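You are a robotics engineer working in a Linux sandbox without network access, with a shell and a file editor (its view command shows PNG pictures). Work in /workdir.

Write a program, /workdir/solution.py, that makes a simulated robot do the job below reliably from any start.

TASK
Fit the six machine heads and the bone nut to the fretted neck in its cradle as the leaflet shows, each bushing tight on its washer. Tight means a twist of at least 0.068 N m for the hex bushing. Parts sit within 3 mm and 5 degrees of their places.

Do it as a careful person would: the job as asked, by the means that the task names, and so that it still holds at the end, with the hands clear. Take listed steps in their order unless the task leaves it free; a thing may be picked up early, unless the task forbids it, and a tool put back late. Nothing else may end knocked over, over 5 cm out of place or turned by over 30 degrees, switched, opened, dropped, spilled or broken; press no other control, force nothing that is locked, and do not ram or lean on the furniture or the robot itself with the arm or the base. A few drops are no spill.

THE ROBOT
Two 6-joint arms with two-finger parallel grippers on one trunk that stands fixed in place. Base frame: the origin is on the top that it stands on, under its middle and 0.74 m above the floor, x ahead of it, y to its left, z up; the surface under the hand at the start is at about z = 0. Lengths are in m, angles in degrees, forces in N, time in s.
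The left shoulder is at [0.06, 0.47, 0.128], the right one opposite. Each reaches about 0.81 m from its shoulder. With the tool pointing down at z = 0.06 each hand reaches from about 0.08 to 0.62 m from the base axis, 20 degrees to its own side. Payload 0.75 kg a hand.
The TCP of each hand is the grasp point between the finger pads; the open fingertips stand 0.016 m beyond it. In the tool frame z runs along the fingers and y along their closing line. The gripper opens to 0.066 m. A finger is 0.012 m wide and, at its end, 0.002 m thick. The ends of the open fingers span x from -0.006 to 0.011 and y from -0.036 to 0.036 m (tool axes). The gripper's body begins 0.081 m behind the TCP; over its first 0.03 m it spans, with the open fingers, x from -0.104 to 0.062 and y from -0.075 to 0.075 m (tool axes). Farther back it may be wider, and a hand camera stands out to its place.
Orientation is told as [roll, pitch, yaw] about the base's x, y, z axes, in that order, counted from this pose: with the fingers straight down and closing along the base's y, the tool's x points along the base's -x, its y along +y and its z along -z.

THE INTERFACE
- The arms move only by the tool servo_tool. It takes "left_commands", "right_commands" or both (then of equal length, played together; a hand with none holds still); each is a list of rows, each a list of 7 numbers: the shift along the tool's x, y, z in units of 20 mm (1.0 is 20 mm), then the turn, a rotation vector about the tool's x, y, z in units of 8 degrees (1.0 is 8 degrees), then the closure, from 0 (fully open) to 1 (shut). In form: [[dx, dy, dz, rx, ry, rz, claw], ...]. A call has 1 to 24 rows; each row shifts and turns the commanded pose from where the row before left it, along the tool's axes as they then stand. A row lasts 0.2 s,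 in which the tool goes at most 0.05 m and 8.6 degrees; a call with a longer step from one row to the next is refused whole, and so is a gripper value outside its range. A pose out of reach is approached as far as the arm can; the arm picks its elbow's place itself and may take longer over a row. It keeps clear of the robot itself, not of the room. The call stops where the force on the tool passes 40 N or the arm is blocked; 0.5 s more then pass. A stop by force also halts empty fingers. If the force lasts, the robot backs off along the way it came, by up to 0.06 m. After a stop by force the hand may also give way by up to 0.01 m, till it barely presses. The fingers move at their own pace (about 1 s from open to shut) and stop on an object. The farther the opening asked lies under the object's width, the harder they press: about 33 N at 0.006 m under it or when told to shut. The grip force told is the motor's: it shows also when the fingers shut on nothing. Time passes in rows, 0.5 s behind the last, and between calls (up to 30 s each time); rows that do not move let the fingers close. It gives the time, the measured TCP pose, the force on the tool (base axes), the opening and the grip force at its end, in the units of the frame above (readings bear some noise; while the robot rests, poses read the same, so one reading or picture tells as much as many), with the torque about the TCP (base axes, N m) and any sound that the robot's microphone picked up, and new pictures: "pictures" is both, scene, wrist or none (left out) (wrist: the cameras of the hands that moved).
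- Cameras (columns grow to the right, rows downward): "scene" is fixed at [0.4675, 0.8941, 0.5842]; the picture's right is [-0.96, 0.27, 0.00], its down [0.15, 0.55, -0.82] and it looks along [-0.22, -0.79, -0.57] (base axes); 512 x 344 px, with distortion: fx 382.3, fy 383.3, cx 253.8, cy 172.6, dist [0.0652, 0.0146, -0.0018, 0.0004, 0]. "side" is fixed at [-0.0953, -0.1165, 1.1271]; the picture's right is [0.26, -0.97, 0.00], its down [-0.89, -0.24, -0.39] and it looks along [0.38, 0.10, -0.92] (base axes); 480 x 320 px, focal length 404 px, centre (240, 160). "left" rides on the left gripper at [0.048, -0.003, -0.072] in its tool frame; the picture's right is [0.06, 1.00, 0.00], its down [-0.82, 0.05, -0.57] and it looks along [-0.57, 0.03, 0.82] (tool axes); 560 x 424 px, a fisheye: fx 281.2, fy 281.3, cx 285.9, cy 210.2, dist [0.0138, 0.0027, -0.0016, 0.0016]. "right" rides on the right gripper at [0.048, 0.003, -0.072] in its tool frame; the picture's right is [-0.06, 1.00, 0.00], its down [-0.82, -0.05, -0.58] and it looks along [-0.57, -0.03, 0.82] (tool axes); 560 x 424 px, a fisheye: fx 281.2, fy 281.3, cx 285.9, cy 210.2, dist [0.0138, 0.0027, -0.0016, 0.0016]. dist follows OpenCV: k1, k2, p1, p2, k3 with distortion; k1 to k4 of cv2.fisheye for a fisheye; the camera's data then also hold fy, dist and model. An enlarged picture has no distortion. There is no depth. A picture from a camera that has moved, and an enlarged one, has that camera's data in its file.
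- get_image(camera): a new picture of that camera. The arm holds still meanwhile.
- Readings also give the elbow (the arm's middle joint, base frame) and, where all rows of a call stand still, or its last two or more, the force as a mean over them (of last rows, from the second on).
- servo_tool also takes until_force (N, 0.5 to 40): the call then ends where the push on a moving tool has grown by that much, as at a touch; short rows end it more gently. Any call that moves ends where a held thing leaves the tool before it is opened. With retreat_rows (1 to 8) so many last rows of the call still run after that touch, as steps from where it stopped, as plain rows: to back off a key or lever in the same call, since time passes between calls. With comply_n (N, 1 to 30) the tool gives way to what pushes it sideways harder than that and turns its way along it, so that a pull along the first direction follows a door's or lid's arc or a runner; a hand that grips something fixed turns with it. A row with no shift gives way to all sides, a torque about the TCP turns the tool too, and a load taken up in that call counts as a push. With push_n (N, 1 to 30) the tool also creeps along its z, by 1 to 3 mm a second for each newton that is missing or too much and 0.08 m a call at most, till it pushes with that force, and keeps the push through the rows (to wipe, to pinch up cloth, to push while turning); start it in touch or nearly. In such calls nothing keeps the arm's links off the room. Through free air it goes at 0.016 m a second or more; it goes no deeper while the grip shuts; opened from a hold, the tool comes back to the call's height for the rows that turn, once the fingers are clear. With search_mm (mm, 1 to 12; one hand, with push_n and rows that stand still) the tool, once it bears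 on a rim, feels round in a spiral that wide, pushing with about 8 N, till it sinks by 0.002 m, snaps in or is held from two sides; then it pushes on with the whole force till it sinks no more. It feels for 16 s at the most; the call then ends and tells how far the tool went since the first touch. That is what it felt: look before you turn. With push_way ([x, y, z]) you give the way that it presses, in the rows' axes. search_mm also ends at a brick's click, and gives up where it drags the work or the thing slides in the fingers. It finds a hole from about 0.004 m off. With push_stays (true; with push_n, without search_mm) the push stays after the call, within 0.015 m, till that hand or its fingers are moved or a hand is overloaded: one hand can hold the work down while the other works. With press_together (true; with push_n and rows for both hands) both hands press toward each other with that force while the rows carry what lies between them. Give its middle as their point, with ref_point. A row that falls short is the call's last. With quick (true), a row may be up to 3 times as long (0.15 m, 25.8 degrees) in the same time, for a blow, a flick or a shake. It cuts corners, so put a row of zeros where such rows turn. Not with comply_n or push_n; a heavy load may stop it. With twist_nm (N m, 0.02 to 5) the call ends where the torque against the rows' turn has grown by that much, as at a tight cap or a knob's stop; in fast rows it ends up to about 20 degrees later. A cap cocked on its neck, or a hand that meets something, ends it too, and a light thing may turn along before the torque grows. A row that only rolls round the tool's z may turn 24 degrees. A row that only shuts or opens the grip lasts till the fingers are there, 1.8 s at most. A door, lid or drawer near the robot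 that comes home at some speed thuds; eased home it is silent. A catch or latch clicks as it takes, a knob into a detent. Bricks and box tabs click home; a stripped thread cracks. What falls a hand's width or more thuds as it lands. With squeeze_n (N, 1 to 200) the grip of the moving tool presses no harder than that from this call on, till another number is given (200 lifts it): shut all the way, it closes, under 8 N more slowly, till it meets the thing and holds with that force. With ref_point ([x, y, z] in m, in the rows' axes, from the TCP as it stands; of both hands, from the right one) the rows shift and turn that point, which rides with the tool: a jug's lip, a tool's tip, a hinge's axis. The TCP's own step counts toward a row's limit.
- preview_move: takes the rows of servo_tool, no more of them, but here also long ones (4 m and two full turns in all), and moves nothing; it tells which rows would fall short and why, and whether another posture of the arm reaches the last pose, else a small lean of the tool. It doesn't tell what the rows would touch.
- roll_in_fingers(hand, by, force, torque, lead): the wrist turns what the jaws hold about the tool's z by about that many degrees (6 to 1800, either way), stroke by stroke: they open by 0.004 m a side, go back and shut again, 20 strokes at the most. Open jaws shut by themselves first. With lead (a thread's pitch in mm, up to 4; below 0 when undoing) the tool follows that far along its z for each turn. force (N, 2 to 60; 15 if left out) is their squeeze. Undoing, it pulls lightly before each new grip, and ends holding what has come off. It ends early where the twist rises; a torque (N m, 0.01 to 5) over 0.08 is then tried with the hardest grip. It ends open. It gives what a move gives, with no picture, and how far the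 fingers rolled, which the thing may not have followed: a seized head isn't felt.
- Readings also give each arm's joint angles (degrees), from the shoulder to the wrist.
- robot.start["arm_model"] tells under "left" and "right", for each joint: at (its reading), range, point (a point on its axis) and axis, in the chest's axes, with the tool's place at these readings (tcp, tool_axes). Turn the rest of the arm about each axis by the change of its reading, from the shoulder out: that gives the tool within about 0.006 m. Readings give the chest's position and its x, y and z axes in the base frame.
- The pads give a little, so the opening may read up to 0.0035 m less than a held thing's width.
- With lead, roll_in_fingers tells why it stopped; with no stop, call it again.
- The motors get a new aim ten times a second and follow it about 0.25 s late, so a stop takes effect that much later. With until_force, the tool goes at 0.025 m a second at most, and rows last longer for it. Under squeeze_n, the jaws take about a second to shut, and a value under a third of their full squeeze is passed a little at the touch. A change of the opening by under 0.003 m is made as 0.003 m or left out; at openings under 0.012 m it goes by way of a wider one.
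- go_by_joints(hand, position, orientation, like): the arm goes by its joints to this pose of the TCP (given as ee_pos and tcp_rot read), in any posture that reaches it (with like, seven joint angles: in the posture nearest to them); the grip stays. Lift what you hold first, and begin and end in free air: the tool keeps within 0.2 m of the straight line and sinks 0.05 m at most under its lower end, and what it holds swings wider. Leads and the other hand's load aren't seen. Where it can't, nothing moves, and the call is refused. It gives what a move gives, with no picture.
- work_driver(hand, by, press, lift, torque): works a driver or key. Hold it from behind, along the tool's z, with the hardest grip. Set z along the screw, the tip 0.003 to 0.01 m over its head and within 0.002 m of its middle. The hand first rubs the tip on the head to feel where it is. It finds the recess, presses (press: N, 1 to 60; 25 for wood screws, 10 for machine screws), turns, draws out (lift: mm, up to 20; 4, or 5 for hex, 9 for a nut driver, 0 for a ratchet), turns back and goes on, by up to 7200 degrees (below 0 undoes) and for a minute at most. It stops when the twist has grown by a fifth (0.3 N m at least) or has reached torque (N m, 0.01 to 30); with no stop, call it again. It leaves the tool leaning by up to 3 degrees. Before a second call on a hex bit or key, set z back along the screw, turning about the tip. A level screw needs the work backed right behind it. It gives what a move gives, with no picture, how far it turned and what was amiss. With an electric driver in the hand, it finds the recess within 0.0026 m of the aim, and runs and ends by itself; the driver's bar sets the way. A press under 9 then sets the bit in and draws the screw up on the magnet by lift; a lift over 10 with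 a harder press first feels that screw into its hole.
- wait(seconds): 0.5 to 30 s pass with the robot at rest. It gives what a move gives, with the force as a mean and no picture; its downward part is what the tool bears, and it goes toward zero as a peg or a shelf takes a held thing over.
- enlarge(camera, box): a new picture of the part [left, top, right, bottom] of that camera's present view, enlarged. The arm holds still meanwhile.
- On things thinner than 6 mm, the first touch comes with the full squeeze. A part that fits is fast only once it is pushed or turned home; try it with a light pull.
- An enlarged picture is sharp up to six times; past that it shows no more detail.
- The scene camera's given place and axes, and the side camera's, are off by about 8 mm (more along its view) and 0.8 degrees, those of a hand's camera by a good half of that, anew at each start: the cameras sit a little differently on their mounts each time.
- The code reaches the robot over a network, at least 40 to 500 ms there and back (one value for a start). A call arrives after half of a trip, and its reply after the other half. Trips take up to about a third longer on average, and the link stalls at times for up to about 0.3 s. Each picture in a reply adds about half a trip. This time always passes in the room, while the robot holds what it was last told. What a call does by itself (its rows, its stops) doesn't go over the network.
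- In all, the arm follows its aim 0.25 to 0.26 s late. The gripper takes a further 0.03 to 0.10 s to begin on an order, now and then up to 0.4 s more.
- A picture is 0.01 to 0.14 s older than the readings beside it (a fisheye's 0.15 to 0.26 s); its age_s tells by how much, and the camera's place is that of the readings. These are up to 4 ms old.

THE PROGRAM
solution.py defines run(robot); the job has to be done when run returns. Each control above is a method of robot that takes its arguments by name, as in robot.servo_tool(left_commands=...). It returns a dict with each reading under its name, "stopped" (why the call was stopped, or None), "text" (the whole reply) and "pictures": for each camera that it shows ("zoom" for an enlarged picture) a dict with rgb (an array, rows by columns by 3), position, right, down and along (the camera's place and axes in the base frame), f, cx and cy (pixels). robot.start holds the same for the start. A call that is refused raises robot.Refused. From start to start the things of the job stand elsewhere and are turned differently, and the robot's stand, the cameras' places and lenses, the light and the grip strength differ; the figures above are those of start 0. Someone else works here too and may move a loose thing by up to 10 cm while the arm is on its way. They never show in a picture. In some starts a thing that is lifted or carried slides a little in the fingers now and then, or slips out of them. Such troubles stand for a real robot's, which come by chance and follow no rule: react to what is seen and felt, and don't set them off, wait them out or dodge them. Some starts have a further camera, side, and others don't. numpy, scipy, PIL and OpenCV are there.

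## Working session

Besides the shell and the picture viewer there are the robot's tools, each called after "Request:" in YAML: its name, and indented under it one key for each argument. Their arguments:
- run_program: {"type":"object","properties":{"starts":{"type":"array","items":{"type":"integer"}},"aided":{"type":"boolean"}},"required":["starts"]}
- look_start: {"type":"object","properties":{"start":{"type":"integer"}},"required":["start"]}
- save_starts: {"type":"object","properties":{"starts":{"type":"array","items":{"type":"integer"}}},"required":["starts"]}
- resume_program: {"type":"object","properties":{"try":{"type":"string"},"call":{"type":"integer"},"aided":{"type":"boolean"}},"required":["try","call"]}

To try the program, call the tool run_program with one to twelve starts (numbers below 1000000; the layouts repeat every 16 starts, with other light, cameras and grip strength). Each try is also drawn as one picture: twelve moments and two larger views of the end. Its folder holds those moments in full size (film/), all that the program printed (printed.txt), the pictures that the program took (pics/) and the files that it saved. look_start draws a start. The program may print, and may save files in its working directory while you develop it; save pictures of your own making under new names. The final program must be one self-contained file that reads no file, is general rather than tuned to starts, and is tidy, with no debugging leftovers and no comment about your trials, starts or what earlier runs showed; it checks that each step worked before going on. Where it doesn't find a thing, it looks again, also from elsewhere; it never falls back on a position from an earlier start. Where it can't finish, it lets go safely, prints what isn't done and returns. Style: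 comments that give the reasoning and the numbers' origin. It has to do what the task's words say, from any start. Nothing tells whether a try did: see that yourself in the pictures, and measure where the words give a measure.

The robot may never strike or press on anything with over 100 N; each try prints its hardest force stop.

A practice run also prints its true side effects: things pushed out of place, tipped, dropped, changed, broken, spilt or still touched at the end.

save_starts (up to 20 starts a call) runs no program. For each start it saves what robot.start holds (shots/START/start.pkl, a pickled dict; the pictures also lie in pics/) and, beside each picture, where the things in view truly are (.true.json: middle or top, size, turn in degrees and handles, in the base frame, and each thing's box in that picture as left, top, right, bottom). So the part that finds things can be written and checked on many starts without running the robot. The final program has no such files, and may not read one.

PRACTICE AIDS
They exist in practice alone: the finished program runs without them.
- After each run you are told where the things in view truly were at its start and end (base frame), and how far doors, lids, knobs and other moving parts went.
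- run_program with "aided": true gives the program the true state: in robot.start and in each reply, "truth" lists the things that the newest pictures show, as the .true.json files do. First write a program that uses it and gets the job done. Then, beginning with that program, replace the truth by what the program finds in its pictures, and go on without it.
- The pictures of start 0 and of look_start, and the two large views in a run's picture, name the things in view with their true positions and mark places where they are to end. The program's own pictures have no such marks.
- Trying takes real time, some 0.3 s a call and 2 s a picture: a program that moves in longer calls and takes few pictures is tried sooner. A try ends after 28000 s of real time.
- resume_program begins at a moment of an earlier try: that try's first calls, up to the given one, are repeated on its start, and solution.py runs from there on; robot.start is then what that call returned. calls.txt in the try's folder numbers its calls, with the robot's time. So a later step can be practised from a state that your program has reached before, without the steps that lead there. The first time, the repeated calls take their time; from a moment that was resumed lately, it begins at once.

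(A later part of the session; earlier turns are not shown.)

View /workdir/tmp/a.png

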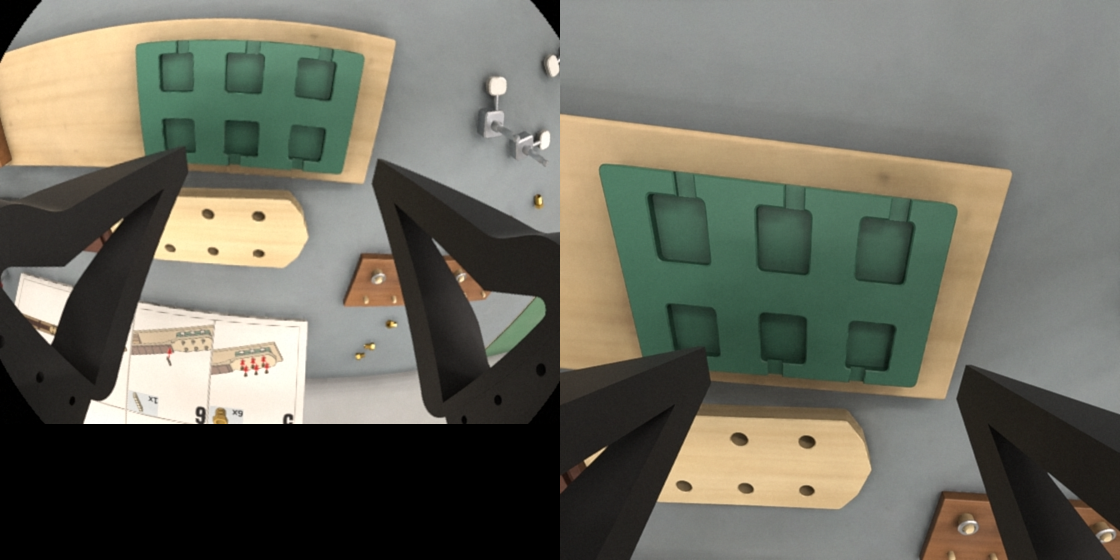

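View /workdir/runs/004_start0/film.png

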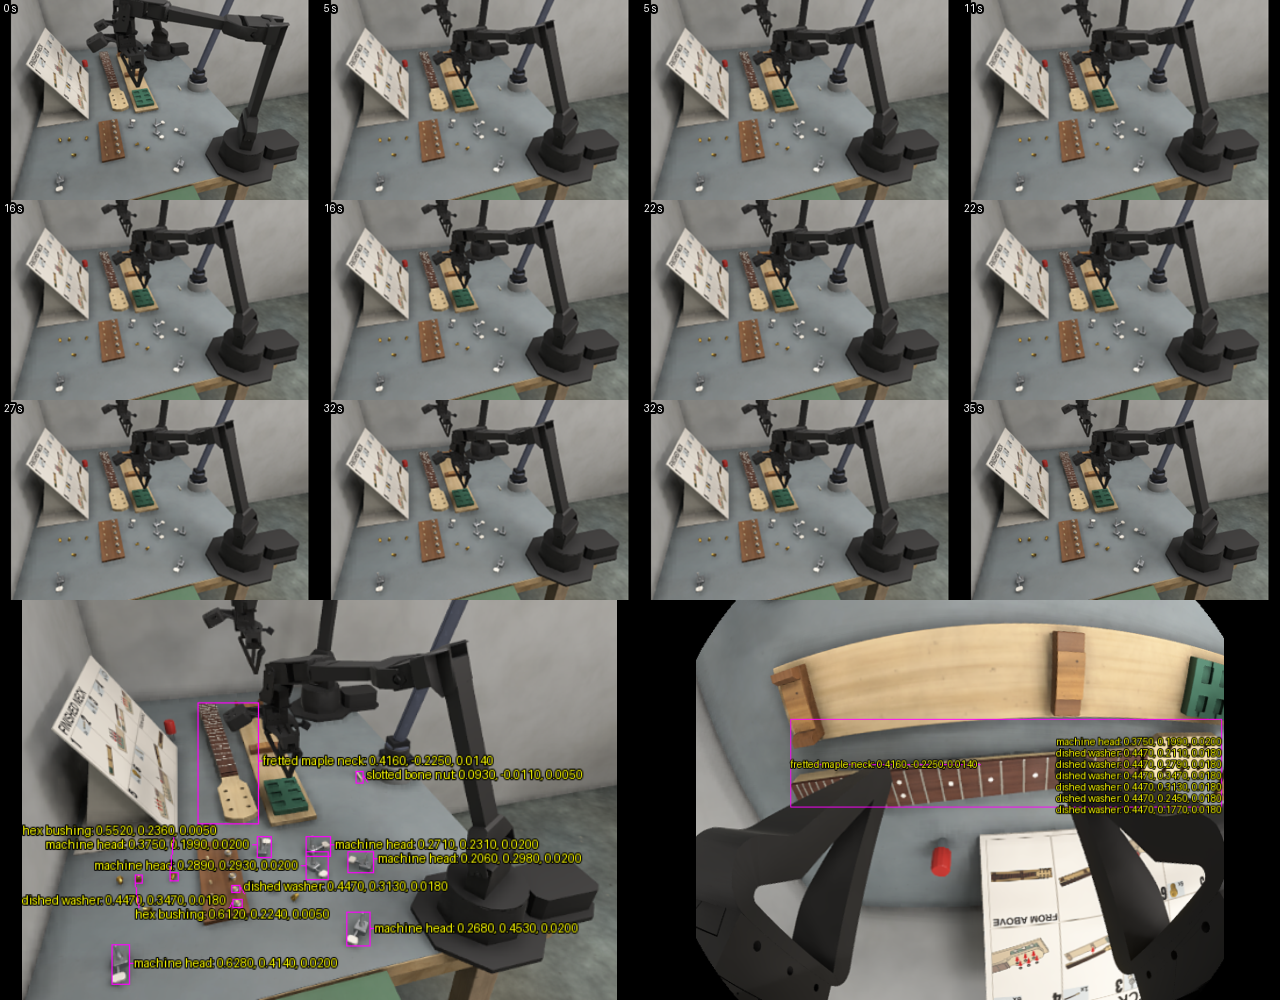

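```bash
cd /workdir; mkdir -p dev; cat > dev/kin.py <<'EOF'
import numpy as np
from scipy.spatial.transform import Rotation as Rot
R0 = np.diag([-1., 1, -1])
def rpy(a): return Rot.from_euler('xyz', a, degrees=True).as_matrix() @ R0
def rotv(v): return Rot.from_rotvec(v).as_matrix()
def logr(R): return Rot.from_matrix(R).as_rotvec()
J6=[0,1,3,4,5,6]
class Kin:
    def __init__(s, start, hand):
        m = start['arm_model'][hand]
        c = np.array(start['chest position'])
        s.q0 = np.radians(np.array(m['at'])[J6]); s.pt = np.array(m['point'])[J6] + c
        s.ax = np.array(m['axis'])[J6]; s.ax /= np.linalg.norm(s.ax, axis=1)[:, None]
        s.rng = np.radians(np.array(m['range'])[J6])
        s.p0 = np.array(m['tcp']) + c
        u, _, v = np.linalg.svd(np.array(m['tool_axes']).T); s.R0 = u @ v
    def fk(s, q, jac=False):
        R = np.eye(3); t = np.zeros(3); A = []; P = []
        for i in range(6):
            A.append(R @ s.ax[i]); P.append(R @ s.pt[i] + t)
            Ri = rotv(s.ax[i] * (q[i] - s.q0[i]))
            t = R @ (s.pt[i] - Ri @ s.pt[i]) + t; R = R @ Ri
        p = R @ s.p0 + t
        if not jac: return p, R @ s.R0
        A = np.array(A); return p, R @ s.R0, np.vstack([np.cross(A, p - np.array(P)).T, A.T])
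    def ik(s, p, R, q):
        q = np.array(q, float)
        for _ in range(30):
            pp, RR, J = s.fk(q, True)
            e = np.r_[p - pp, logr(R @ RR.T)]
            if np.abs(e).max() < 1e-7: break
            q += np.linalg.solve(J.T @ J + 1e-8 * np.eye(6), J.T @ e)
        return q
EOF
cat > tmp/a.py <<'EOF'
import sys; sys.path.insert(0,'dev')
from kin import *
import pickle, ast
np.set_printoptions(precision=2, suppress=True, linewidth=160)
S=pickle.load(open('shots/0/start.pkl','rb')); K=Kin(S,'left')
L=pickle.load(open('runs/004_start0/log.pkl','rb'))
def camR(p): return np.array([p['right'],p['down'],p['along']]).T
Rt=K.R0; Rtc=Rt.T@camR(S['pictures']['left']); 
pc=np.array([0.3,0.07,0.12]); qp=None
for l in L[1:]:
    if l['tag']: pc=pc+np.array(ast.literal_eval(l['tag']))/1000
    r=l['read']; qr=np.radians(np.array(r['left_joint angles'])[J6])
    R=camR(l['pic'])@Rtc.T; u,_,v=np.linalg.svd(R);R=u@v
    qm=K.ik(np.array(r['left_ee_pos']),R,qr); qc=K.ik(pc,R0,qr)
    if qp is None: qp=(qm,qc); print(np.degrees(qr),np.degrees(qm))
    print('%-12s'%l['tag'],'dcmd',np.degrees(qc-qp[1]),'dq',np.degrees(qm-qp[0]),'lag',np.degrees(qc-qm)); qp=(qm,qc)
print(K.fk(qm,True)[2])
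print(Rtc, Rt.T@(S['pictures']['left']['position']-K.p0))
EOF
python3 tmp/a.py
```

```text
[59.3 23.5 78.3 -0.2 78.8 59.3] [59.35 23.5  78.24 -0.19 78.83 59.37]
             dcmd [0. 0. 0. 0. 0. 0.] dq [0. 0. 0. 0. 0. 0.] lag [-0.3  -0.34  0.23  0.23 -0.43 -0.39]
[1, 0, 0]    dcmd [-0.11  0.1  -0.16 -0.    0.06 -0.11] dq [-0.03  0.01 -0.02 -0.01 -0.02 -0.  ] lag [-0.38 -0.25  0.08  0.23 -0.35 -0.49]
[1, 0, 0]    dcmd [-0.1   0.1  -0.16 -0.    0.06 -0.1 ] dq [-0.24  0.02 -0.05 -0.01  0.02 -0.08] lag [-0.24 -0.16 -0.03  0.24 -0.31 -0.52]
[1, 0, 0]    dcmd [-0.1   0.1  -0.16 -0.    0.06 -0.1 ] dq [-0.14 -0.   -0.11  0.   -0.02 -0.16] lag [-0.2  -0.06 -0.09  0.24 -0.23 -0.46]
[2, 0, 0]    dcmd [-0.21  0.21 -0.33 -0.    0.12 -0.21] dq [-0.26  0.04 -0.13 -0.    0.03 -0.28] lag [-0.14  0.11 -0.29  0.24 -0.13 -0.39]
[-1, 0, 0]   dcmd [ 0.1  -0.1   0.17  0.   -0.06  0.1 ] dq [-0.    0.01 -0.04 -0.01  0.02 -0.  ] lag [-0.04 -0.01 -0.08  0.25 -0.21 -0.29]
[-1, 0, 0]   dcmd [ 0.1  -0.1   0.17  0.   -0.06  0.1 ] dq [-0.    0.03 -0.04 -0.    0.01 -0.  ] lag [ 0.07 -0.14  0.13  0.25 -0.28 -0.18]
[-1, 0, 0]   dcmd [ 0.1  -0.1   0.16  0.   -0.06  0.1 ] dq [ 0.06  0.    0.01 -0.01 -0.01  0.04] lag [ 0.12 -0.25  0.28  0.26 -0.33 -0.12]
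[-2, 0, 0]   dcmd [ 0.21 -0.21  0.33  0.   -0.12  0.21] dq [ 0.23 -0.    0.2  -0.02 -0.08  0.22] lag [ 0.09 -0.45  0.4   0.28 -0.38 -0.13]
[0, 1, 0]    dcmd [-0.06 -0.17  0.27 -0.   -0.1  -0.06] dq [-0.   -0.02  0.13 -0.    0.    0.  ] lag [ 0.03 -0.6   0.55  0.28 -0.48 -0.2 ]
[0, 1, 0]    dcmd [-0.06 -0.17  0.27 -0.   -0.1  -0.06] dq [-0.02  0.05  0.15  0.    0.   -0.03] lag [-0.01 -0.83  0.67  0.27 -0.58 -0.24]
[0, 1, 0]    dcmd [-0.06 -0.17  0.27 -0.   -0.1  -0.06] dq [ 0.02 -0.05  0.43 -0.02 -0.22  0.03] lag [-0.09 -0.95  0.5   0.29 -0.46 -0.33]
[0, 2, 0]    dcmd [-0.13 -0.34  0.53 -0.   -0.2  -0.13] dq [-0.15 -0.06  0.47  0.02 -0.12 -0.15] lag [-0.07 -1.22  0.56  0.28 -0.54 -0.31]
[0, -1, 0]   dcmd [ 0.06  0.17 -0.27  0.    0.1   0.06] dq [-0.01 -0.02  0.03 -0.   -0.05 -0.  ] lag [ 0.01 -1.04  0.27  0.28 -0.39 -0.24]
[0, -1, 0]   dcmd [ 0.06  0.17 -0.27  0.    0.1   0.06] dq [ 0.   -0.01  0.02 -0.   -0.02 -0.  ] lag [ 0.07 -0.86 -0.01  0.28 -0.27 -0.18]
[0, -1, 0]   dcmd [ 0.06  0.17 -0.27  0.    0.1   0.06] dq [ 0.   -0.03  0.01 -0.   -0.01 -0.  ] lag [ 0.13 -0.66 -0.29  0.29 -0.17 -0.11]
[0, -2, 0]   dcmd [ 0.13  0.34 -0.54  0.    0.2   0.13] dq [ 0.1   0.04 -0.44 -0.    0.02  0.09] lag [ 0.16 -0.36 -0.39  0.29  0.01 -0.07]
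[0, 0, 1]    dcmd [-0.   -0.04 -0.13 -0.    0.17  0.  ] dq [ 0.01 -0.   -0.04  0.    0.02  0.  ] lag [ 0.15 -0.4  -0.48  0.29  0.16 -0.08]
[0, 0, 1]    dcmd [ 0.   -0.04 -0.13 -0.    0.17  0.  ] dq [ 0.    0.01 -0.17 -0.    0.23  0.  ] lag [ 0.15 -0.45 -0.44  0.29  0.11 -0.08]
[0, 0, 1]    dcmd [-0.   -0.04 -0.13 -0.    0.17  0.  ] dq [ 0.03 -0.05 -0.16 -0.03  0.27  0.03] lag [ 0.12 -0.44 -0.41  0.31  0.01 -0.11]
[0, 0, 2]    dcmd [-0.   -0.08 -0.27 -0.    0.34  0.  ] dq [-0.02 -0.03 -0.35  0.01  0.46 -0.02] lag [ 0.15 -0.49 -0.33  0.3  -0.11 -0.09]
[0, 0, -1]   dcmd [ 0.    0.04  0.13  0.   -0.17 -0.  ] dq [ 0.01 -0.01 -0.02 -0.    0.    0.01] lag [ 0.14 -0.44 -0.18  0.3  -0.28 -0.1 ]
[0, 0, -1]   dcmd [ 0.    0.04  0.13  0.   -0.17 -0.  ] dq [ 0.01 -0.01 -0.01 -0.   -0.01  0.01] lag [ 0.13 -0.4  -0.04  0.3  -0.45 -0.1 ]
[0, 0, -1]   dcmd [-0.    0.04  0.13  0.   -0.17 -0.  ] dq [ 0.03  0.05 -0.09 -0.02 -0.26  0.03] lag [ 0.1  -0.41  0.19  0.32 -0.36 -0.13]
[0, 0, -2]   dcmd [ 0.    0.08  0.26  0.   -0.34 -0.  ] dq [-0.04  0.01  0.05  0.02 -0.27 -0.06] lag [ 0.14 -0.34  0.4   0.3  -0.43 -0.07]
[0, 0, -5]   dcmd [ 0.    0.21  0.64  0.   -0.85 -0.  ] dq [-0.    0.02  0.59 -0.01 -0.81 -0.  ] lag [ 0.14 -0.15  0.45  0.31 -0.47 -0.07]
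[[-0.4  -0.01 -0.14 -0.17 -0.1   0.  ]
 [-0.24  0.01  0.23 -0.1   0.17  0.  ]
 [-0.   -0.47 -0.29 -0.    0.    0.  ]
 [ 0.    0.86  0.86 -0.5   0.86 -0.  ]
 [ 0.    0.52  0.52  0.84  0.52 -0.01]
 [-1.    0.    0.    0.21  0.    1.  ]]
[[ 0.06 -0.82 -0.57]
 [ 1.    0.05  0.03]
 [-0.   -0.57  0.82]] [ 0.05 -0.   -0.07]
```

```bash
cd /workdir
cat dev/kin.py > solution.py; cat >> solution.py <<'EOF'
import pickle, time
np.set_printoptions(precision=2, suppress=True, linewidth=160)
def run(robot):
    S = robot.start
    K = {h: Kin(S, h) for h in ('left', 'right')}
    st = {'r': S}
    def meas(h):
        r = st['r']; return np.array(r[h + '_ee_pos']), rpy(r[h + '_tcp_rot'])
    def qmeas(h): return K[h].ik(*meas(h), np.radians(np.array(st['r'][h + '_joint angles'])[J6]))
    qc = {h: qmeas(h) for h in K}
    LOG = []
    def goq(qs, n=1, hold=0, tag=''):
        kw = {}
        for h, q in qs.items():
            rows = []; p0, Ra = K[h].fk(qc[h])
            for i in range(1, n + 1):
                p, R = K[h].fk(qc[h] + (q - qc[h]) * i / n)
                rows.append([float(x) for x in list(Ra.T @ (p - p0) / 0.02) + list(np.degrees(logr(Ra.T @ R)) / 8) + [0]]); p0, Ra = p, R
            kw[h + '_commands'] = rows + [[0.] * 7] * hold
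        before = {h: qmeas(h) for h in qs}
        st['r'] = robot.servo_tool(**kw)
        for h, q in qs.items():
            LOG.append(dict(h=h, tag=tag, qc=q.copy(), dc=q - qc[h], qm=qmeas(h), dq=qmeas(h) - before[h], t=st['r']['t'], F=st['r'][h + '_ft_force'], T=st['r'][h + '_ft_torque'])); qc[h] = q.copy()
    for pl, pr in (([0.32, 0.1, 0.12], [0.35, -0.3, 0.12]), ([0.28, 0.35, 0.12], [0.3, -0.15, 0.2])):
        q0 = {'left': K['left'].ik(np.array(pl), R0, qc['left']), 'right': K['right'].ik(np.array(pr), R0, qc['right'])}
        goq(q0, 14, tag='go')
        pat = np.radians([1, -1, 1, 1, 1, 1])
        for a in (2, 2.3, 2.6, 2.6, 2.6, 0, -0.3, -0.6, -0.6, -0.6, 2, 0, 2, 0):
            goq({h: q0[h] + a * pat for h in K}, 1, tag=str(a))
        for a in (2.5, 0, 2.5, 0):
            goq({h: q0[h] + a * pat for h in K}, 4, tag='slow' + str(a))
    pickle.dump(LOG, open('log.pkl', 'wb'))
    print('\n' * 30)
EOF
```

```text
(no output)
```

Request:
run_program:
  starts: [0,1,2,3]

```text
start 0: the program ran to its end; ended at 43 s after 38 calls; force stops 0; side effects: none; picture: runs/005_start0/film.png
truly, at the start (base frame, m): fretted maple neck middle [0.416, -0.225, 0.014], turned -88.0 degrees; slotted bone nut middle [0.093, -0.011, 0.005], turned 179.0 degrees; machine head middle [0.268, 0.453, 0.02], turned -42.0 degrees; dished washer middle [0.447, 0.347, 0.018], turned -90.0 degrees; machine head middle [0.271, 0.231, 0.02], turned 109.0 degrees; dished washer middle [0.447, 0.313, 0.018], turned -90.0 degrees; machine head middle [0.375, 0.199, 0.02], turned 161.0 degrees; dished washer middle [0.447, 0.279, 0.018], turned -90.0 degrees; machine head middle [0.289, 0.293, 0.02], turned 32.0 degrees; dished washer middle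 [0.447, 0.245, 0.018], turned -90.0 degrees; machine head middle [0.628, 0.414, 0.02], turned 7.0 degrees; dished washer middle [0.447, 0.211, 0.018], turned -90.0 degrees; machine head middle [0.206, 0.298, 0.02], turned -131.0 degrees; dished washer middle [0.447, 0.177, 0.018], turned -90.0 degrees; hex bushing middle [0.612, 0.224, 0.005], turned -87.0 degrees; hex bushing middle [0.552, 0.236, 0.005], turned 71.0 degrees
truly, at the end (base frame, m): fretted maple neck middle [0.416, -0.225, 0.014], turned -88.0 degrees; slotted bone nut middle [0.093, -0.011, 0.005], turned 179.0 degrees; machine head middle [0.268, 0.453, 0.02], turned -42.0 degrees; dished washer middle [0.447, 0.347, 0.018], turned -90.0 degrees; machine head middle [0.271, 0.231, 0.02], turned 109.0 degrees; dished washer middle [0.447, 0.313, 0.018], turned -90.0 degrees; machine head middle [0.375, 0.199, 0.02], turned 161.0 degrees; dished washer middle [0.447, 0.279, 0.018], turned -90.0 degrees; machine head middle [0.289, 0.293, 0.02], turned 32.0 degrees; dished washer middle [0.447, 0.245, 0.018], turned -90.0 degrees; machine head middle [0.628, 0.414, 0.02], turned 7.0 degrees; dished washer middle [0.447, 0.211, 0.018], turned -90.0 degrees; machine head middle [0.206, 0.298, 0.02], turned -131.0 degrees; dished washer middle [0.447, 0.177, 0.018], turned -90.0 degrees; hex bushing middle [0.612, 0.224, 0.005], turned -87.0 degrees; hex bushing middle [0.552, 0.236, 0.005], turned 71.0 degrees

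start 1: the program ran to its end; ended at 42 s after 38 calls; force stops 0; side effects: none; picture: runs/005_start1/film.png
truly, at the start (base frame, m): fretted maple neck middle [0.403, -0.222, 0.014], turned -90.0 degrees; slotted bone nut middle [0.125, 0.094, 0.005], turned -167.0 degrees; machine head middle [0.142, 0.223, 0.02], turned 67.0 degrees; dished washer middle [0.457, 0.355, 0.018], turned -90.0 degrees; machine head middle [0.489, 0.092, 0.02], turned 51.0 degrees; dished washer middle [0.457, 0.321, 0.018], turned -90.0 degrees; machine head middle [0.363, 0.271, 0.02], turned 170.0 degrees; dished washer middle [0.457, 0.287, 0.018], turned -90.0 degrees; machine head middle [0.588, 0.198, 0.02], turned 140.0 degrees; dished washer middle [0.457, 0.253, 0.018], turned -90.0 degrees; machine head middle [0.222, 0.335, 0.02], turned -15.0 degrees; dished washer middle [0.457, 0.219, 0.018], turned -90.0 degrees; machine head middle [0.59, 0.334, 0.02], turned -104.0 degrees; dished washer middle [0.457, 0.185, 0.018], turned -90.0 degrees; hex bushing middle [0.369, 0.421, 0.005], turned -93.0 degrees; hex bushing middle [0.338, 0.36, 0.005], turned 23.0 degrees
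truly, at the end (base frame, m): fretted maple neck middle [0.403, -0.222, 0.014], turned -90.0 degrees; slotted bone nut middle [0.125, 0.094, 0.005], turned -167.0 degrees; machine head middle [0.142, 0.223, 0.02], turned 67.0 degrees; dished washer middle [0.457, 0.355, 0.018], turned -90.0 degrees; machine head middle [0.489, 0.092, 0.02], turned 51.0 degrees; dished washer middle [0.457, 0.321, 0.018], turned -90.0 degrees; machine head middle [0.363, 0.271, 0.02], turned 170.0 degrees; dished washer middle [0.457, 0.287, 0.018], turned -90.0 degrees; machine head middle [0.588, 0.198, 0.02], turned 140.0 degrees; dished washer middle [0.457, 0.253, 0.018], turned -90.0 degrees; machine head middle [0.222, 0.335, 0.02], turned -15.0 degrees; dished washer middle [0.457, 0.219, 0.018], turned -90.0 degrees; machine head middle [0.59, 0.334, 0.02], turned -104.0 degrees; dished washer middle [0.457, 0.185, 0.018], turned -90.0 degrees; hex bushing middle [0.369, 0.421, 0.005], turned -93.0 degrees; hex bushing middle [0.338, 0.36, 0.005], turned 23.0 degrees

start 2: the program ran to its end; ended at 39 s after 38 calls; force stops 0; side effects: none; picture: runs/005_start2/film.png
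truly, at the start (base frame, m): fretted maple neck middle [0.411, -0.222, 0.014], turned -89.0 degrees; slotted bone nut middle [0.281, 0.234, 0.005], turned -89.0 degrees; machine head middle [0.289, 0.284, 0.02], turned 36.0 degrees; dished washer middle [0.436, 0.399, 0.018], turned -82.0 degrees; machine head middle [0.264, 0.417, 0.02], turned 148.0 degrees; dished washer middle [0.441, 0.365, 0.018], turned -82.0 degrees; machine head middle [0.206, 0.201, 0.02], turned 24.0 degrees; dished washer middle [0.446, 0.332, 0.018], turned -82.0 degrees; machine head middle [0.602, 0.393, 0.02], turned 40.0 degrees; dished washer middle [0.451, 0.298, 0.018], turned -82.0 degrees; machine head middle [0.586, 0.17, 0.02], turned -106.0 degrees; dished washer middle [0.456, 0.264, 0.018], turned -82.0 degrees; machine head middle [0.577, 0.248, 0.02], turned 134.0 degrees; dished washer middle [0.46, 0.231, 0.018], turned -82.0 degrees; hex bushing middle [0.559, 0.379, 0.005], turned -36.0 degrees; hex bushing middle [0.517, 0.121, 0.005], turned 93.0 degrees
truly, at the end (base frame, m): fretted maple neck middle [0.411, -0.222, 0.014], turned -89.0 degrees; slotted bone nut middle [0.281, 0.234, 0.005], turned -89.0 degrees; machine head middle [0.289, 0.284, 0.02], turned 36.0 degrees; dished washer middle [0.436, 0.399, 0.018], turned -82.0 degrees; machine head middle [0.264, 0.417, 0.02], turned 148.0 degrees; dished washer middle [0.441, 0.365, 0.018], turned -82.0 degrees; machine head middle [0.206, 0.201, 0.02], turned 24.0 degrees; dished washer middle [0.446, 0.332, 0.018], turned -82.0 degrees; machine head middle [0.602, 0.393, 0.02], turned 40.0 degrees; dished washer middle [0.451, 0.298, 0.018], turned -82.0 degrees; machine head middle [0.586,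 0.17, 0.02], turned -106.0 degrees; dished washer middle [0.456, 0.264, 0.018], turned -82.0 degrees; machine head middle [0.577, 0.248, 0.02], turned 134.0 degrees; dished washer middle [0.46, 0.231, 0.018], turned -82.0 degrees; hex bushing middle [0.559, 0.379, 0.005], turned -36.0 degrees; hex bushing middle [0.517, 0.121, 0.005], turned 93.0 degrees

start 3: the program ran to its end; ended at 51 s after 38 calls; force stops 0; side effects: none; picture: runs/005_start3/film.png
truly, at the start (base frame, m): fretted maple neck middle [0.406, -0.261, 0.014], turned -90.0 degrees; slotted bone nut middle [0.448, 0.128, 0.005], turned -90.0 degrees; machine head middle [0.322, 0.205, 0.02], turned -32.0 degrees; dished washer middle [0.457, 0.355, 0.018], turned -90.0 degrees; machine head middle [0.606, 0.221, 0.02], turned -120.0 degrees; dished washer middle [0.457, 0.321, 0.018], turned -90.0 degrees; machine head middle [0.164, 0.313, 0.02], turned 38.0 degrees; dished washer middle [0.457, 0.287, 0.018], turned -90.0 degrees; machine head middle [0.59, 0.347, 0.02], turned 96.0 degrees; dished washer middle [0.457, 0.253, 0.018], turned -90.0 degrees; machine head middle [0.445, 0.432, 0.02], turned 99.0 degrees; dished washer middle [0.457, 0.219, 0.018], turned -90.0 degrees; machine head middle [0.291, 0.392, 0.02], turned -172.0 degrees; dished washer middle [0.457, 0.185, 0.018], turned -90.0 degrees; hex bushing middle [0.681, 0.378, 0.005], turned -98.0 degrees; hex bushing middle [0.347, 0.317, 0.005], turned 159.0 degrees
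truly, at the end (base frame, m): fretted maple neck middle [0.406, -0.261, 0.014], turned -90.0 degrees; slotted bone nut middle [0.448, 0.128, 0.005], turned -90.0 degrees; machine head middle [0.322, 0.205, 0.02], turned -32.0 degrees; dished washer middle [0.457, 0.355, 0.018], turned -90.0 degrees; machine head middle [0.606, 0.221, 0.02], turned -120.0 degrees; dished washer middle [0.457, 0.321, 0.018], turned -90.0 degrees; machine head middle [0.164, 0.313, 0.02], turned 38.0 degrees; dished washer middle [0.457, 0.287, 0.018], turned -90.0 degrees; machine head middle [0.59, 0.347, 0.02], turned 96.0 degrees; dished washer middle [0.457, 0.253, 0.018], turned -90.0 degrees; machine head middle [0.445, 0.432, 0.02], turned 99.0 degrees; dished washer middle [0.457, 0.219, 0.018], turned -90.0 degrees; machine head middle [0.291, 0.392, 0.02], turned -172.0 degrees; dished washer middle [0.457, 0.185, 0.018], turned -90.0 degrees; hex bushing middle [0.681, 0.378, 0.005], turned -98.0 degrees; hex bushing middle [0.347, 0.317, 0.005], turned 159.0 degrees
```

```bash
cd /workdir; ls runs; cat > tmp/a.py <<'EOF'
import pickle,numpy as np,glob
np.set_printoptions(precision=2, suppress=True, linewidth=160)
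fs=sorted(glob.glob('runs/00[5-9]*/log.pkl'))
L=pickle.load(open(fs[0],'rb'))
for l in [l for l in L if l['h']=='left'][:19]: print('%-8s'%l['tag'],'dq',np.degrees(l['dq']),'lag',np.degrees(l['qc']-l['qm']))
for f in fs:
    L=pickle.load(open(f,'rb'))
    for h in ('left','right'):
        M=[l for l in L if l['h']==h]
        for k in (0,19):
            g=lambda i:np.degrees(M[k+i]['qc']-M[k+i]['qm'])
            print(f[5:15],h[0],'half',np.abs(g(17)-g(18))/2,'mid',(g(17)+g(18))/2, 'small half',np.abs(g(3)-g(8))/2)
EOF
python3 tmp/a.py
```

```text
002_start1
003_start0
004_start0
005_start0
005_start1
005_start2
005_start3
go       dq [ 27.68  20.61   0.02  -0.04 -21.7   27.91] lag [-0.06  0.44  0.04  0.13 -0.15 -0.19]
2        dq [ 2.17 -0.2   1.86  1.48  1.44  1.71] lag [-0.24 -1.36  0.18  0.66  0.42  0.1 ]
2.3      dq [ 0.17 -0.43  0.42  0.19  0.32  0.73] lag [-0.11 -1.23  0.07  0.77  0.39 -0.33]
2.6      dq [ 0.45 -0.34  0.25  0.14  0.27  0.41] lag [-0.26 -1.19  0.12  0.93  0.43 -0.44]
2.6      dq [-0.05 -0.13  0.11  0.36  0.01 -0.13] lag [-0.21 -1.06  0.01  0.56  0.41 -0.31]
2.6      dq [-0.01 -0.04  0.04 -0.    0.   -0.01] lag [-0.19 -1.02 -0.03  0.56  0.41 -0.3 ]
0        dq [-2.75  1.28 -2.07 -2.08 -1.87 -2.54] lag [-0.04  0.3  -0.56  0.04 -0.32 -0.35]
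-0.3     dq [-0.17  0.5  -0.69 -0.48 -0.01 -0.46] lag [-0.17  0.1  -0.17  0.22 -0.61 -0.19]
-0.6     dq [-0.34  0.34 -0.36 -0.38 -0.49 -0.25] lag [-0.13  0.06 -0.11  0.31 -0.42 -0.24]
-0.6     dq [-0.03  0.   -0.02 -0.05 -0.26 -0.02] lag [-0.1   0.06 -0.08  0.36 -0.16 -0.23]
-0.6     dq [0. 0. 0. 0. 0. 0.] lag [-0.1   0.06 -0.08  0.36 -0.16 -0.23]
2        dq [ 2.27 -1.28  2.22  2.31  2.02  2.01] lag [ 0.23 -1.26  0.3   0.64  0.42  0.36]
0        dq [-1.95  0.54 -1.64 -1.54 -0.83 -1.57] lag [ 0.18  0.2  -0.06  0.19 -0.75 -0.06]
2        dq [ 2.08 -0.72  1.77  1.5   0.96  1.92] lag [ 0.1  -1.08  0.17  0.68  0.29  0.02]
0        dq [-2.11  0.34 -1.08 -1.53 -1.41 -1.93] lag [ 0.2   0.58 -0.75  0.21 -0.3  -0.04]
slow2.5  dq [ 2.8  -0.62  1.31  2.01  2.07  2.72] lag [-0.1  -1.29  0.44  0.7   0.13 -0.26]
slow0    dq [-2.31  1.01 -1.89 -2.06 -1.79 -2.42] lag [-0.29  0.2  -0.17  0.27 -0.58 -0.35]
slow2.5  dq [ 2.36 -0.9   1.83  1.91  1.77  2.29] lag [-0.15 -1.41  0.5   0.85  0.15 -0.14]
slow0    dq [-2.46  1.02 -1.81 -1.98 -1.84 -2.48] lag [-0.18  0.07 -0.19  0.33 -0.51 -0.16]
005_start0 l half [0.02 0.74 0.35 0.26 0.33 0.01] mid [-0.17 -0.67  0.15  0.59 -0.18 -0.15] small half [0.06 0.63 0.11 0.31 0.42 0.1 ]
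005_start0 l half [0.04 0.53 0.37 0.19 0.38 0.02] mid [-0.01  0.12 -0.22  0.13  0.23 -0.11] small half [0.05 0.4  0.34 0.27 0.36 0.12]
005_start0 r half [0.1  0.51 0.5  0.24 0.11 0.12] mid [ 0.16  0.12 -0.37 -0.53  0.29  0.32] small half [0.14 0.51 0.39 0.35 0.36 0.15]
005_start0 r half [0.1  0.54 0.36 0.27 0.28 0.05] mid [ 0.05  0.18 -0.36  0.03  0.11  0.01] small half [0.07 0.41 0.12 0.23 0.2  0.15]
005_start1 l half [0.16 0.86 0.49 0.18 0.26 0.12] mid [-0.1  -0.29 -0.2   0.39 -0.09 -0.09] small half [0.23 0.86 0.64 0.16 0.02 0.22]
005_start1 l half [0.21 0.35 0.29 0.07 0.28 0.18] mid [-0.17  0.55 -0.41  0.22  0.12 -0.26] small half [0.17 0.35 0.57 0.01 0.13 0.23]
005_start1 r half [0.03 0.65 0.5  0.34 0.18 0.02] mid [ 0.18 -0.02  0.02 -0.34 -0.06  0.47] small half [0.13 0.45 0.26 0.21 0.32 0.1 ]
005_start1 r half [0.02 0.72 0.49 0.21 0.16 0.07] mid [-0.04  0.32 -0.62  0.21  0.23  0.12] small half [0.08 0.51 0.36 0.46 0.24 0.01]
005_start2 l half [0.   0.76 0.45 0.21 0.22 0.01] mid [-0.08 -0.51 -0.12  0.74 -0.2  -0.39] small half [0.18 0.81 0.32 0.02 0.44 0.17]
005_start2 l half [0.14 0.29 0.24 0.2  0.49 0.27] mid [-0.1   0.   -0.13  0.18  0.12 -0.17] small half [0.11 0.51 0.51 0.01 0.21 0.12]
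005_start2 r half [0.19 0.6  0.57 0.04 0.18 0.28] mid [ 0.25  0.03 -0.27 -0.84  0.18  0.46] small half [0.37 0.63 0.59 0.1  0.18 0.56]
005_start2 r half [0.16 0.71 0.7  0.13 0.07 0.11] mid [ 0.26  0.25 -0.47 -0.17  0.17  0.23] small half [0.22 0.56 0.41 0.14 0.02 0.14]
005_start3 l half [0.05 0.59 0.09 0.26 0.55 0.14] mid [-0.02 -0.55  0.14  0.5  -0.23 -0.08] small half [0.   0.69 0.32 0.35 0.23 0.2 ]
005_start3 l half [0.06 0.47 0.35 0.3  0.33 0.11] mid [-0.09  0.05 -0.1   0.25  0.17 -0.24] small half [0.15 0.41 0.33 0.32 0.19 0.16]
005_start3 r half [0.1  0.41 0.34 0.34 0.28 0.09] mid [ 0.25  0.25 -0.47 -0.73  0.32  0.73] small half [0.13 0.61 0.52 0.22 0.22 0.19]
005_start3 r half [0.13 0.85 0.73 0.2  0.01 0.03] mid [ 0.11  0.17 -0.31 -0.14  0.13  0.13] small half [0.01 0.56 0.3  0.36 0.4  0.03]
```

```bash
cd /workdir; cat > tmp/a.py <<'EOF'
import sys; sys.path.insert(0,'dev')
from kin import *
import pickle, cv2
np.set_printoptions(precision=2, suppress=True, linewidth=160)
L=pickle.load(open('runs/004_start0/log.pkl','rb'))[1:]
def camR(p): return np.array([p['right'],p['down'],p['along']]).T
p0=L[0]['pic']; g0=cv2.cvtColor(p0['rgb'],cv2.COLOR_RGB2GRAY).astype(np.float32)
uv=np.array([225,240.]); d=camR(p0)@np.array([(uv[0]-p0['cx'])/p0['f'],(uv[1]-p0['cy'])/p0['f'],1]); X=p0['position']+d*(0.022-p0['position'][2])/d[2]
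T=g0[200:280,185:265]; sc=np.linalg.norm(camR(p0)[:,2]@(X-p0['position']))/p0['f']*1000
for l in L:
    p=l['pic']; g=cv2.cvtColor(p['rgb'],cv2.COLOR_RGB2GRAY).astype(np.float32)
    c=camR(p).T@(X-p['position']); pr=np.array([c[0]/c[2]*p['f']+p['cx'],c[1]/c[2]*p['f']+p['cy']])
    W=np.array([[1,0,pr[0]-40],[0,1,pr[1]-40]],np.float32)
    _,W=cv2.findTransformECC(T,g,W,cv2.MOTION_AFFINE,(3,100,1e-6),None,3)
    ob=W@np.array([40,40,1.])
    print('%-11s'%l['tag'],'read',(pr-uv)*sc,'seen',(ob-uv)*sc,'diff',(ob-pr)*sc)
EOF
python3 tmp/a.py
```

```text
            read [-0.01 -0.  ] seen [-0.01 -0.  ] diff [0. 0.]
[1, 0, 0]   read [ 0.04 -0.42] seen [ 0.07 -0.29] diff [0.03 0.13]
[1, 0, 0]   read [-0.95 -2.41] seen [-0.73 -2.41] diff [ 0.23 -0.  ]
[1, 0, 0]   read [-0.55 -4.2 ] seen [-0.56 -4.38] diff [-0.01 -0.18]
[2, 0, 0]   read [-1.26 -6.68] seen [-1.2  -6.89] diff [ 0.06 -0.21]
[-1, 0, 0]  read [-1.11 -6.71] seen [-1.09 -7.09] diff [ 0.02 -0.38]
[-1, 0, 0]  read [-1.13 -6.84] seen [-1.08 -7.15] diff [ 0.05 -0.31]
[-1, 0, 0]  read [-0.73 -6.11] seen [-1.03 -7.04] diff [-0.3  -0.93]
[-2, 0, 0]  read [-0.91 -3.99] seen [-0.67 -4.31] diff [ 0.24 -0.32]
[0, 1, 0]   read [-1.48 -3.51] seen [-1.51 -3.71] diff [-0.03 -0.2 ]
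[0, 1, 0]   read [-2.81 -2.8 ] seen [-2.41 -3.16] diff [ 0.4  -0.36]
[0, 1, 0]   read [-4.36 -1.81] seen [-4.33 -2.02] diff [ 0.04 -0.21]
[0, 2, 0]   read [-6.93 -1.37] seen [-7.13 -2.  ] diff [-0.2  -0.63]
[0, -1, 0]  read [-6.84 -1.44] seen [-7.15 -2.11] diff [-0.31 -0.66]
[0, -1, 0]  read [-6.89 -1.49] seen [-7.16 -2.14] diff [-0.26 -0.65]
[0, -1, 0]  read [-6.69 -1.56] seen [-7.08 -2.18] diff [-0.38 -0.62]
[0, -2, 0]  read [-4.05 -2.73] seen [-4.15 -2.97] diff [-0.1  -0.23]
[0, 0, 1]   read [-3.9  -2.87] seen [-3.89 -2.97] diff [ 0.01 -0.1 ]
[0, 0, 1]   read [-3.88 -2.71] seen [-3.95 -2.93] diff [-0.06 -0.22]
[0, 0, 1]   read [-3.79 -3.08] seen [-3.86 -3.02] diff [-0.07  0.06]
[0, 0, 2]   read [-3.58 -2.84] seen [-3.59 -3.22] diff [-0.01 -0.38]
[0, 0, -1]  read [-3.39 -3.03] seen [-3.4  -3.32] diff [-0.01 -0.29]
[0, 0, -1]  read [-3.31 -3.09] seen [-3.25 -3.4 ] diff [ 0.06 -0.3 ]
[0, 0, -1]  read [-2.11 -3.89] seen [-2.06 -4.03] diff [ 0.05 -0.15]
[0, 0, -2]  read [-1.02 -4.5 ] seen [-0.96 -4.64] diff [ 0.07 -0.14]
[0, 0, -5]  read [-1.24 -4.24] seen [-0.9  -4.51] diff [ 0.33 -0.27]
```

```bash
cd /workdir; cat > dev/a_base.py <<'EOF'
import cv2
import numpy as np
from scipy.spatial.transform import Rotation

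# Lengths are in mm and poses are 4 x 4 matrices throughout; only the calls to the robot use metres.
X, Y, Z = np.eye(3)
DOWN = np.diag([-1.0, 1.0, -1.0])  # the tool's axes at roll = pitch = yaw = 0


def unit(v):
    return np.asarray(v, float) / np.linalg.norm(v)


def turn(axis, degrees=None):
    """Rotation matrix about an axis, or from a rotation vector in radians."""
    vector = np.asarray(axis, float) if degrees is None else unit(axis) * np.radians(degrees)
    return cv2.Rodrigues(vector)[0]


def turn_vector(rotation):
    return Rotation.from_matrix(rotation).as_rotvec()


def pose(place=(0, 0, 0), rotation=np.eye(3)):
    result = np.eye(4)
    result[:3, :3], result[:3, 3] = rotation, place
    return result


def inverse(frame):
    return pose(-frame[:3, :3].T @ frame[:3, 3], frame[:3, :3].T)


def apply(frame, points):
    return np.asarray(points, float) @ frame[:3, :3].T + frame[:3, 3]


def shifted(frame, shift):
    return pose(frame[:3, 3] + shift, frame[:3, :3])


def square_up(rotation):
    u, _, v = np.linalg.svd(rotation)
    return u @ v


def between(a, b, part):
    swing = turn_vector(b[:3, :3] @ a[:3, :3].T)
    return pose(a[:3, 3] + part * (b[:3, 3] - a[:3, 3]), turn(swing * part) @ a[:3, :3])


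def gap(a, b):
    """Distance and angle (degrees) between two poses."""
    return np.linalg.norm(a[:3, 3] - b[:3, 3]), np.degrees(np.linalg.norm(turn_vector(a[:3, :3] @ b[:3, :3].T)))


def heading(vector):
    return np.degrees(np.arctan2(vector[1], vector[0]))


def wrap(degrees, period=360.0):
    return (degrees + period / 2) % period - period / 2


def tool_axes(yaw, lean=0.0):
    """Fingers down, the camera looking toward the heading yaw; a positive lean swings the fingertips that way."""
    return turn(Z, yaw) @ turn(Y, -lean) @ DOWN
EOF
cat > tmp/cap.py <<'EOF'

import pickle
np.set_printoptions(precision=2, suppress=True, linewidth=160)
def run(robot):
    S = robot.start
    K = {h: Kin(S, h) for h in ('left', 'right')}
    st = {'r': S}
    def meas(h):
        r = st['r']; return np.array(r[h + '_ee_pos']), rpy(r[h + '_tcp_rot'])
    def qmeas(h): return K[h].ik(*meas(h), np.radians(np.array(st['r'][h + '_joint angles'])[J6]))
    qc = {h: qmeas(h) for h in K}
    LOG = []
    def line(h, p, R, claw=0.):
        p0, Ra = K[h].fk(qc[h]); rv = logr(R @ Ra.T)
        n = int(max(1, np.ceil(np.linalg.norm(p - p0) / 0.03), np.ceil(np.degrees(np.linalg.norm(rv)) / 8)))
        rows = []; pa, Rb = p0, Ra
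        for i in range(1, n + 1):
            pi, Ri = p0 + (p - p0) * i / n, rotv(rv * i / n) @ Ra
            qc[h] = K[h].ik(pi, Ri, qc[h])
            rows.append([float(x) for x in list(Rb.T @ (pi - pa) / 0.02) + list(np.degrees(logr(Rb.T @ Ri)) / 8) + [claw]]); pa, Rb = pi, Ri
        rows += [[0.] * 6 + [claw]] * 2
        while rows:
            st['r'] = robot.servo_tool(**{h + '_commands': rows[:24]}); rows = rows[24:]
            if st['r']['stopped']: print('STOP', st['r']['stopped'])
    def box(h, P, rad):
        p, R = meas(h); c0 = S['pictures'][h]
        Rc = R @ K[h].R0.T @ np.array([c0['right'], c0['down'], c0['along']]).T
        pc = p + R @ K[h].R0.T @ (c0['position'] - K[h].p0)
        c = Rc.T @ (P - pc); th = np.arctan2(np.hypot(c[0], c[1]), c[2])
        uv = c[:2] / np.hypot(c[0], c[1]) * th * c0['f'] + [c0['cx'], c0['cy']]; r = rad / np.linalg.norm(c) * c0['f']
        return [int(max(0, uv[0] - r)), int(max(0, uv[1] - r)), int(min(560, uv[0] + r)), int(min(424, uv[1] + r))]
    def shot(h, b, tag):
        r = robot.enlarge(camera=h, box=b) if b else robot.get_image(camera=h)
        LOG.append(dict(tag=tag, h=h, box=b, pic=list(r['pictures'].values())[0], read={k: v for k, v in st['r'].items() if k not in ('pictures',)}, truth=r.get('truth')))
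    def view(h, P, yaw, lean, off, dist, rad, tag):
        # off: angle of the line of sight from the tool's z
        R = tool_axes(yaw, lean); d = R @ np.array([-np.sin(np.radians(off)), 0, np.cos(np.radians(off))])
        p = np.array(P) - d * dist - R @ np.array([0.048, 0, -0.072])
        print(tag, p)
        p0, Ra = K[h].fk(qc[h])
        if np.linalg.norm(p - p0) > 0.1:
            line(h, np.r_[p0[:2], max(p0[2], 0.11)], Ra); line(h, np.r_[p[:2], max(p[2], 0.11)], R)
        line(h, p, R); shot(h, box(h, np.array(P), rad), tag)
    line('right', np.array([0.3, -0.3, 0.2]), R0)
    shot('left', None, 'open'); shot('left', [150, 120, 420, 240], 'open')
    for c in (0.5, 0.8, 1.0):
        line('left', *K['left'].fk(qc['left']), claw=c); line('left', *K['left'].fk(qc['left']), claw=c); line('left', *K['left'].fk(qc['left']), claw=c)
        shot('left', None, 'claw%g' % c); shot('left', [215, 110, 355, 250], 'claw%g' % c)
    P = (0.375, 0.199, 0.015)
    for yaw, lean, off, dist in ((0, 0, 10, .14), (-19, 10, 50, .16), (-109, 10, 50, .16), (-60, 0, 25, .14)):
        view('left', P, yaw, lean, off, dist, 0.035, 'head')
    P = (0.447, 0.279, 0.015)
    for yaw, lean, off, dist in ((0, 0, 5, .13), (0, 15, 55, .14)):
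        view('left', P, yaw, lean, off, dist, 0.025, 'washer')
    view('left', (0.46, 0.262, 0.012), 0, 0, 15, 0.25, 0.12, 'strip')
    P = (0.552, 0.236, 0.005)
    for yaw, lean, off, dist in ((-19, 0, 5, .12), (-19, 20, 45, .16), (-109, 0, 45, .14)):
        view('left', P, yaw, lean, off, dist, 0.02, 'bush')
    P = (0.305, 0.055, 0.02)
    for yaw, lean, off, dist in ((0, 0, 10, .16), (-90, 0, 15, .17), (0, 10, 45, .2), (-90, 10, 45, .2)):
        view('left', P, yaw, lean, off, dist, 0.07, 'nest')
    view('left', P, 0, 0, 10, 0.13, 0.03, 'pocket')
    P = (0.41, 0.02, 0.02)
    for yaw, lean, off, dist in ((0, 0, 10, .19), (-90, 0, 20, .2)):
        view('left', P, yaw, lean, off, dist, 0.09, 'headstock')
    P = (0.41, -0.058, 0.025)
    for yaw, lean, off, dist in ((0, 0, 10, .14), (0, 10, 50, .17), (-90, 0, 30, .15)):
        view('left', P, yaw, lean, off, dist, 0.04, 'slot')
    line('left', np.array([0.25, 0.1, 0.15]), tool_axes(-90))
    P = (0.093, -0.011, 0.005)
    view('left', P, -120, 10, 45, 0.2, 0.035, 'nut')
    line('left', np.array([0.3, 0.2, 0.2]), tool_axes(-30))
    for P, tag in (((0.31, -0.22, 0.03), 'rest'), ((0.32, -0.51, 0.03), 'heelblock'), ((0.425, -0.51, 0.02), 'heel')):
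        for yaw, lean, off, dist in ((0, 0, 10, .19), (0, 0, 45, .2), (-90, 0, 45, .2)):
            view('right', P, yaw, lean, off, dist, 0.07, tag)
    pickle.dump(LOG, open('log.pkl', 'wb'))
    print('\n' * 30)
EOF
cat dev/kin.py dev/a_base.py tmp/cap.py > solution.py
```

```text
(no output)
```

Request:
run_program:
  starts: [0]
  aided: true

```text
start 0: the program ran to its end; ended at 174 s after 128 calls; force stops 0; side effects: none; picture: runs/006_start0/film.png
truly, at the start (base frame, m): fretted maple neck middle [0.416, -0.225, 0.014], turned -88.0 degrees; slotted bone nut middle [0.093, -0.011, 0.005], turned 179.0 degrees; machine head middle [0.268, 0.453, 0.02], turned -42.0 degrees; dished washer middle [0.447, 0.347, 0.018], turned -90.0 degrees; machine head middle [0.271, 0.231, 0.02], turned 109.0 degrees; dished washer middle [0.447, 0.313, 0.018], turned -90.0 degrees; machine head middle [0.375, 0.199, 0.02], turned 161.0 degrees; dished washer middle [0.447, 0.279, 0.018], turned -90.0 degrees; machine head middle [0.289, 0.293, 0.02], turned 32.0 degrees; dished washer middle [0.447, 0.245, 0.018], turned -90.0 degrees; machine head middle [0.628, 0.414, 0.02], turned 7.0 degrees; dished washer middle [0.447, 0.211, 0.018], turned -90.0 degrees; machine head middle [0.206, 0.298, 0.02], turned -131.0 degrees; dished washer middle [0.447, 0.177, 0.018], turned -90.0 degrees; hex bushing middle [0.612, 0.224, 0.005], turned -87.0 degrees; hex bushing middle [0.552, 0.236, 0.005], turned 71.0 degrees
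truly, at the end (base frame, m): fretted maple neck middle [0.416, -0.225, 0.014], turned -88.0 degrees; slotted bone nut middle [0.093, -0.011, 0.005], turned 179.0 degrees; machine head middle [0.268, 0.453, 0.02], turned -42.0 degrees; dished washer middle [0.478, 0.396, 0.018], turned -84.0 degrees; machine head middle [0.271, 0.231, 0.02], turned 109.0 degrees; dished washer middle [0.482, 0.362, 0.018], turned -84.0 degrees; machine head middle [0.375, 0.199, 0.02], turned 161.0 degrees; dished washer middle [0.485, 0.328, 0.018], turned -84.0 degrees; machine head middle [0.289, 0.293, 0.02], turned 32.0 degrees; dished washer middle [0.489, 0.294, 0.018], turned -84.0 degrees; machine head middle [0.628, 0.414, 0.02], turned 7.0 degrees; dished washer middle [0.492, 0.26, 0.018], turned -84.0 degrees; machine head middle [0.206, 0.298, 0.02], turned -131.0 degrees; dished washer middle [0.496, 0.227, 0.018], turned -84.0 degrees; hex bushing middle [0.612, 0.224, 0.005], turned -87.0 degrees; hex bushing middle [0.56, 0.237, 0.005], turned -3.0 degrees
head [0.4  0.2  0.08]
head [0.3  0.22 0.03]
head [0.4  0.27 0.03]
head [0.37 0.21 0.07]
washer [0.48 0.28 0.07]
washer [0.38 0.28 0.01]
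strip [0.44 0.26 0.18]
bush [0.59 0.22 0.05]
bush [0.48 0.26 0.02]
bush [0.57 0.28 0.03]
nest [0.33 0.06 0.11]
nest [0.3  0.05 0.11]
nest [0.2  0.06 0.07]
nest [0.3  0.16 0.07]
pocket [0.33 0.06 0.08]
headstock [0.43 0.02 0.14]
headstock [0.41 0.04 0.14]
slot [ 0.43 -0.06  0.09]
slot [ 0.32 -0.06  0.05]
slot [ 0.41 -0.03  0.08]
nut [0.15 0.08 0.06]
rest [ 0.33 -0.22  0.15]
rest [ 0.22 -0.22  0.1 ]
rest [ 0.31 -0.13  0.1 ]
heelblock [ 0.34 -0.51  0.15]
heelblock [ 0.23 -0.51  0.1 ]
heelblock [ 0.32 -0.42  0.1 ]
heel [ 0.44 -0.51  0.14]
heel [ 0.33 -0.51  0.09]
heel [ 0.42 -0.42  0.09]
```

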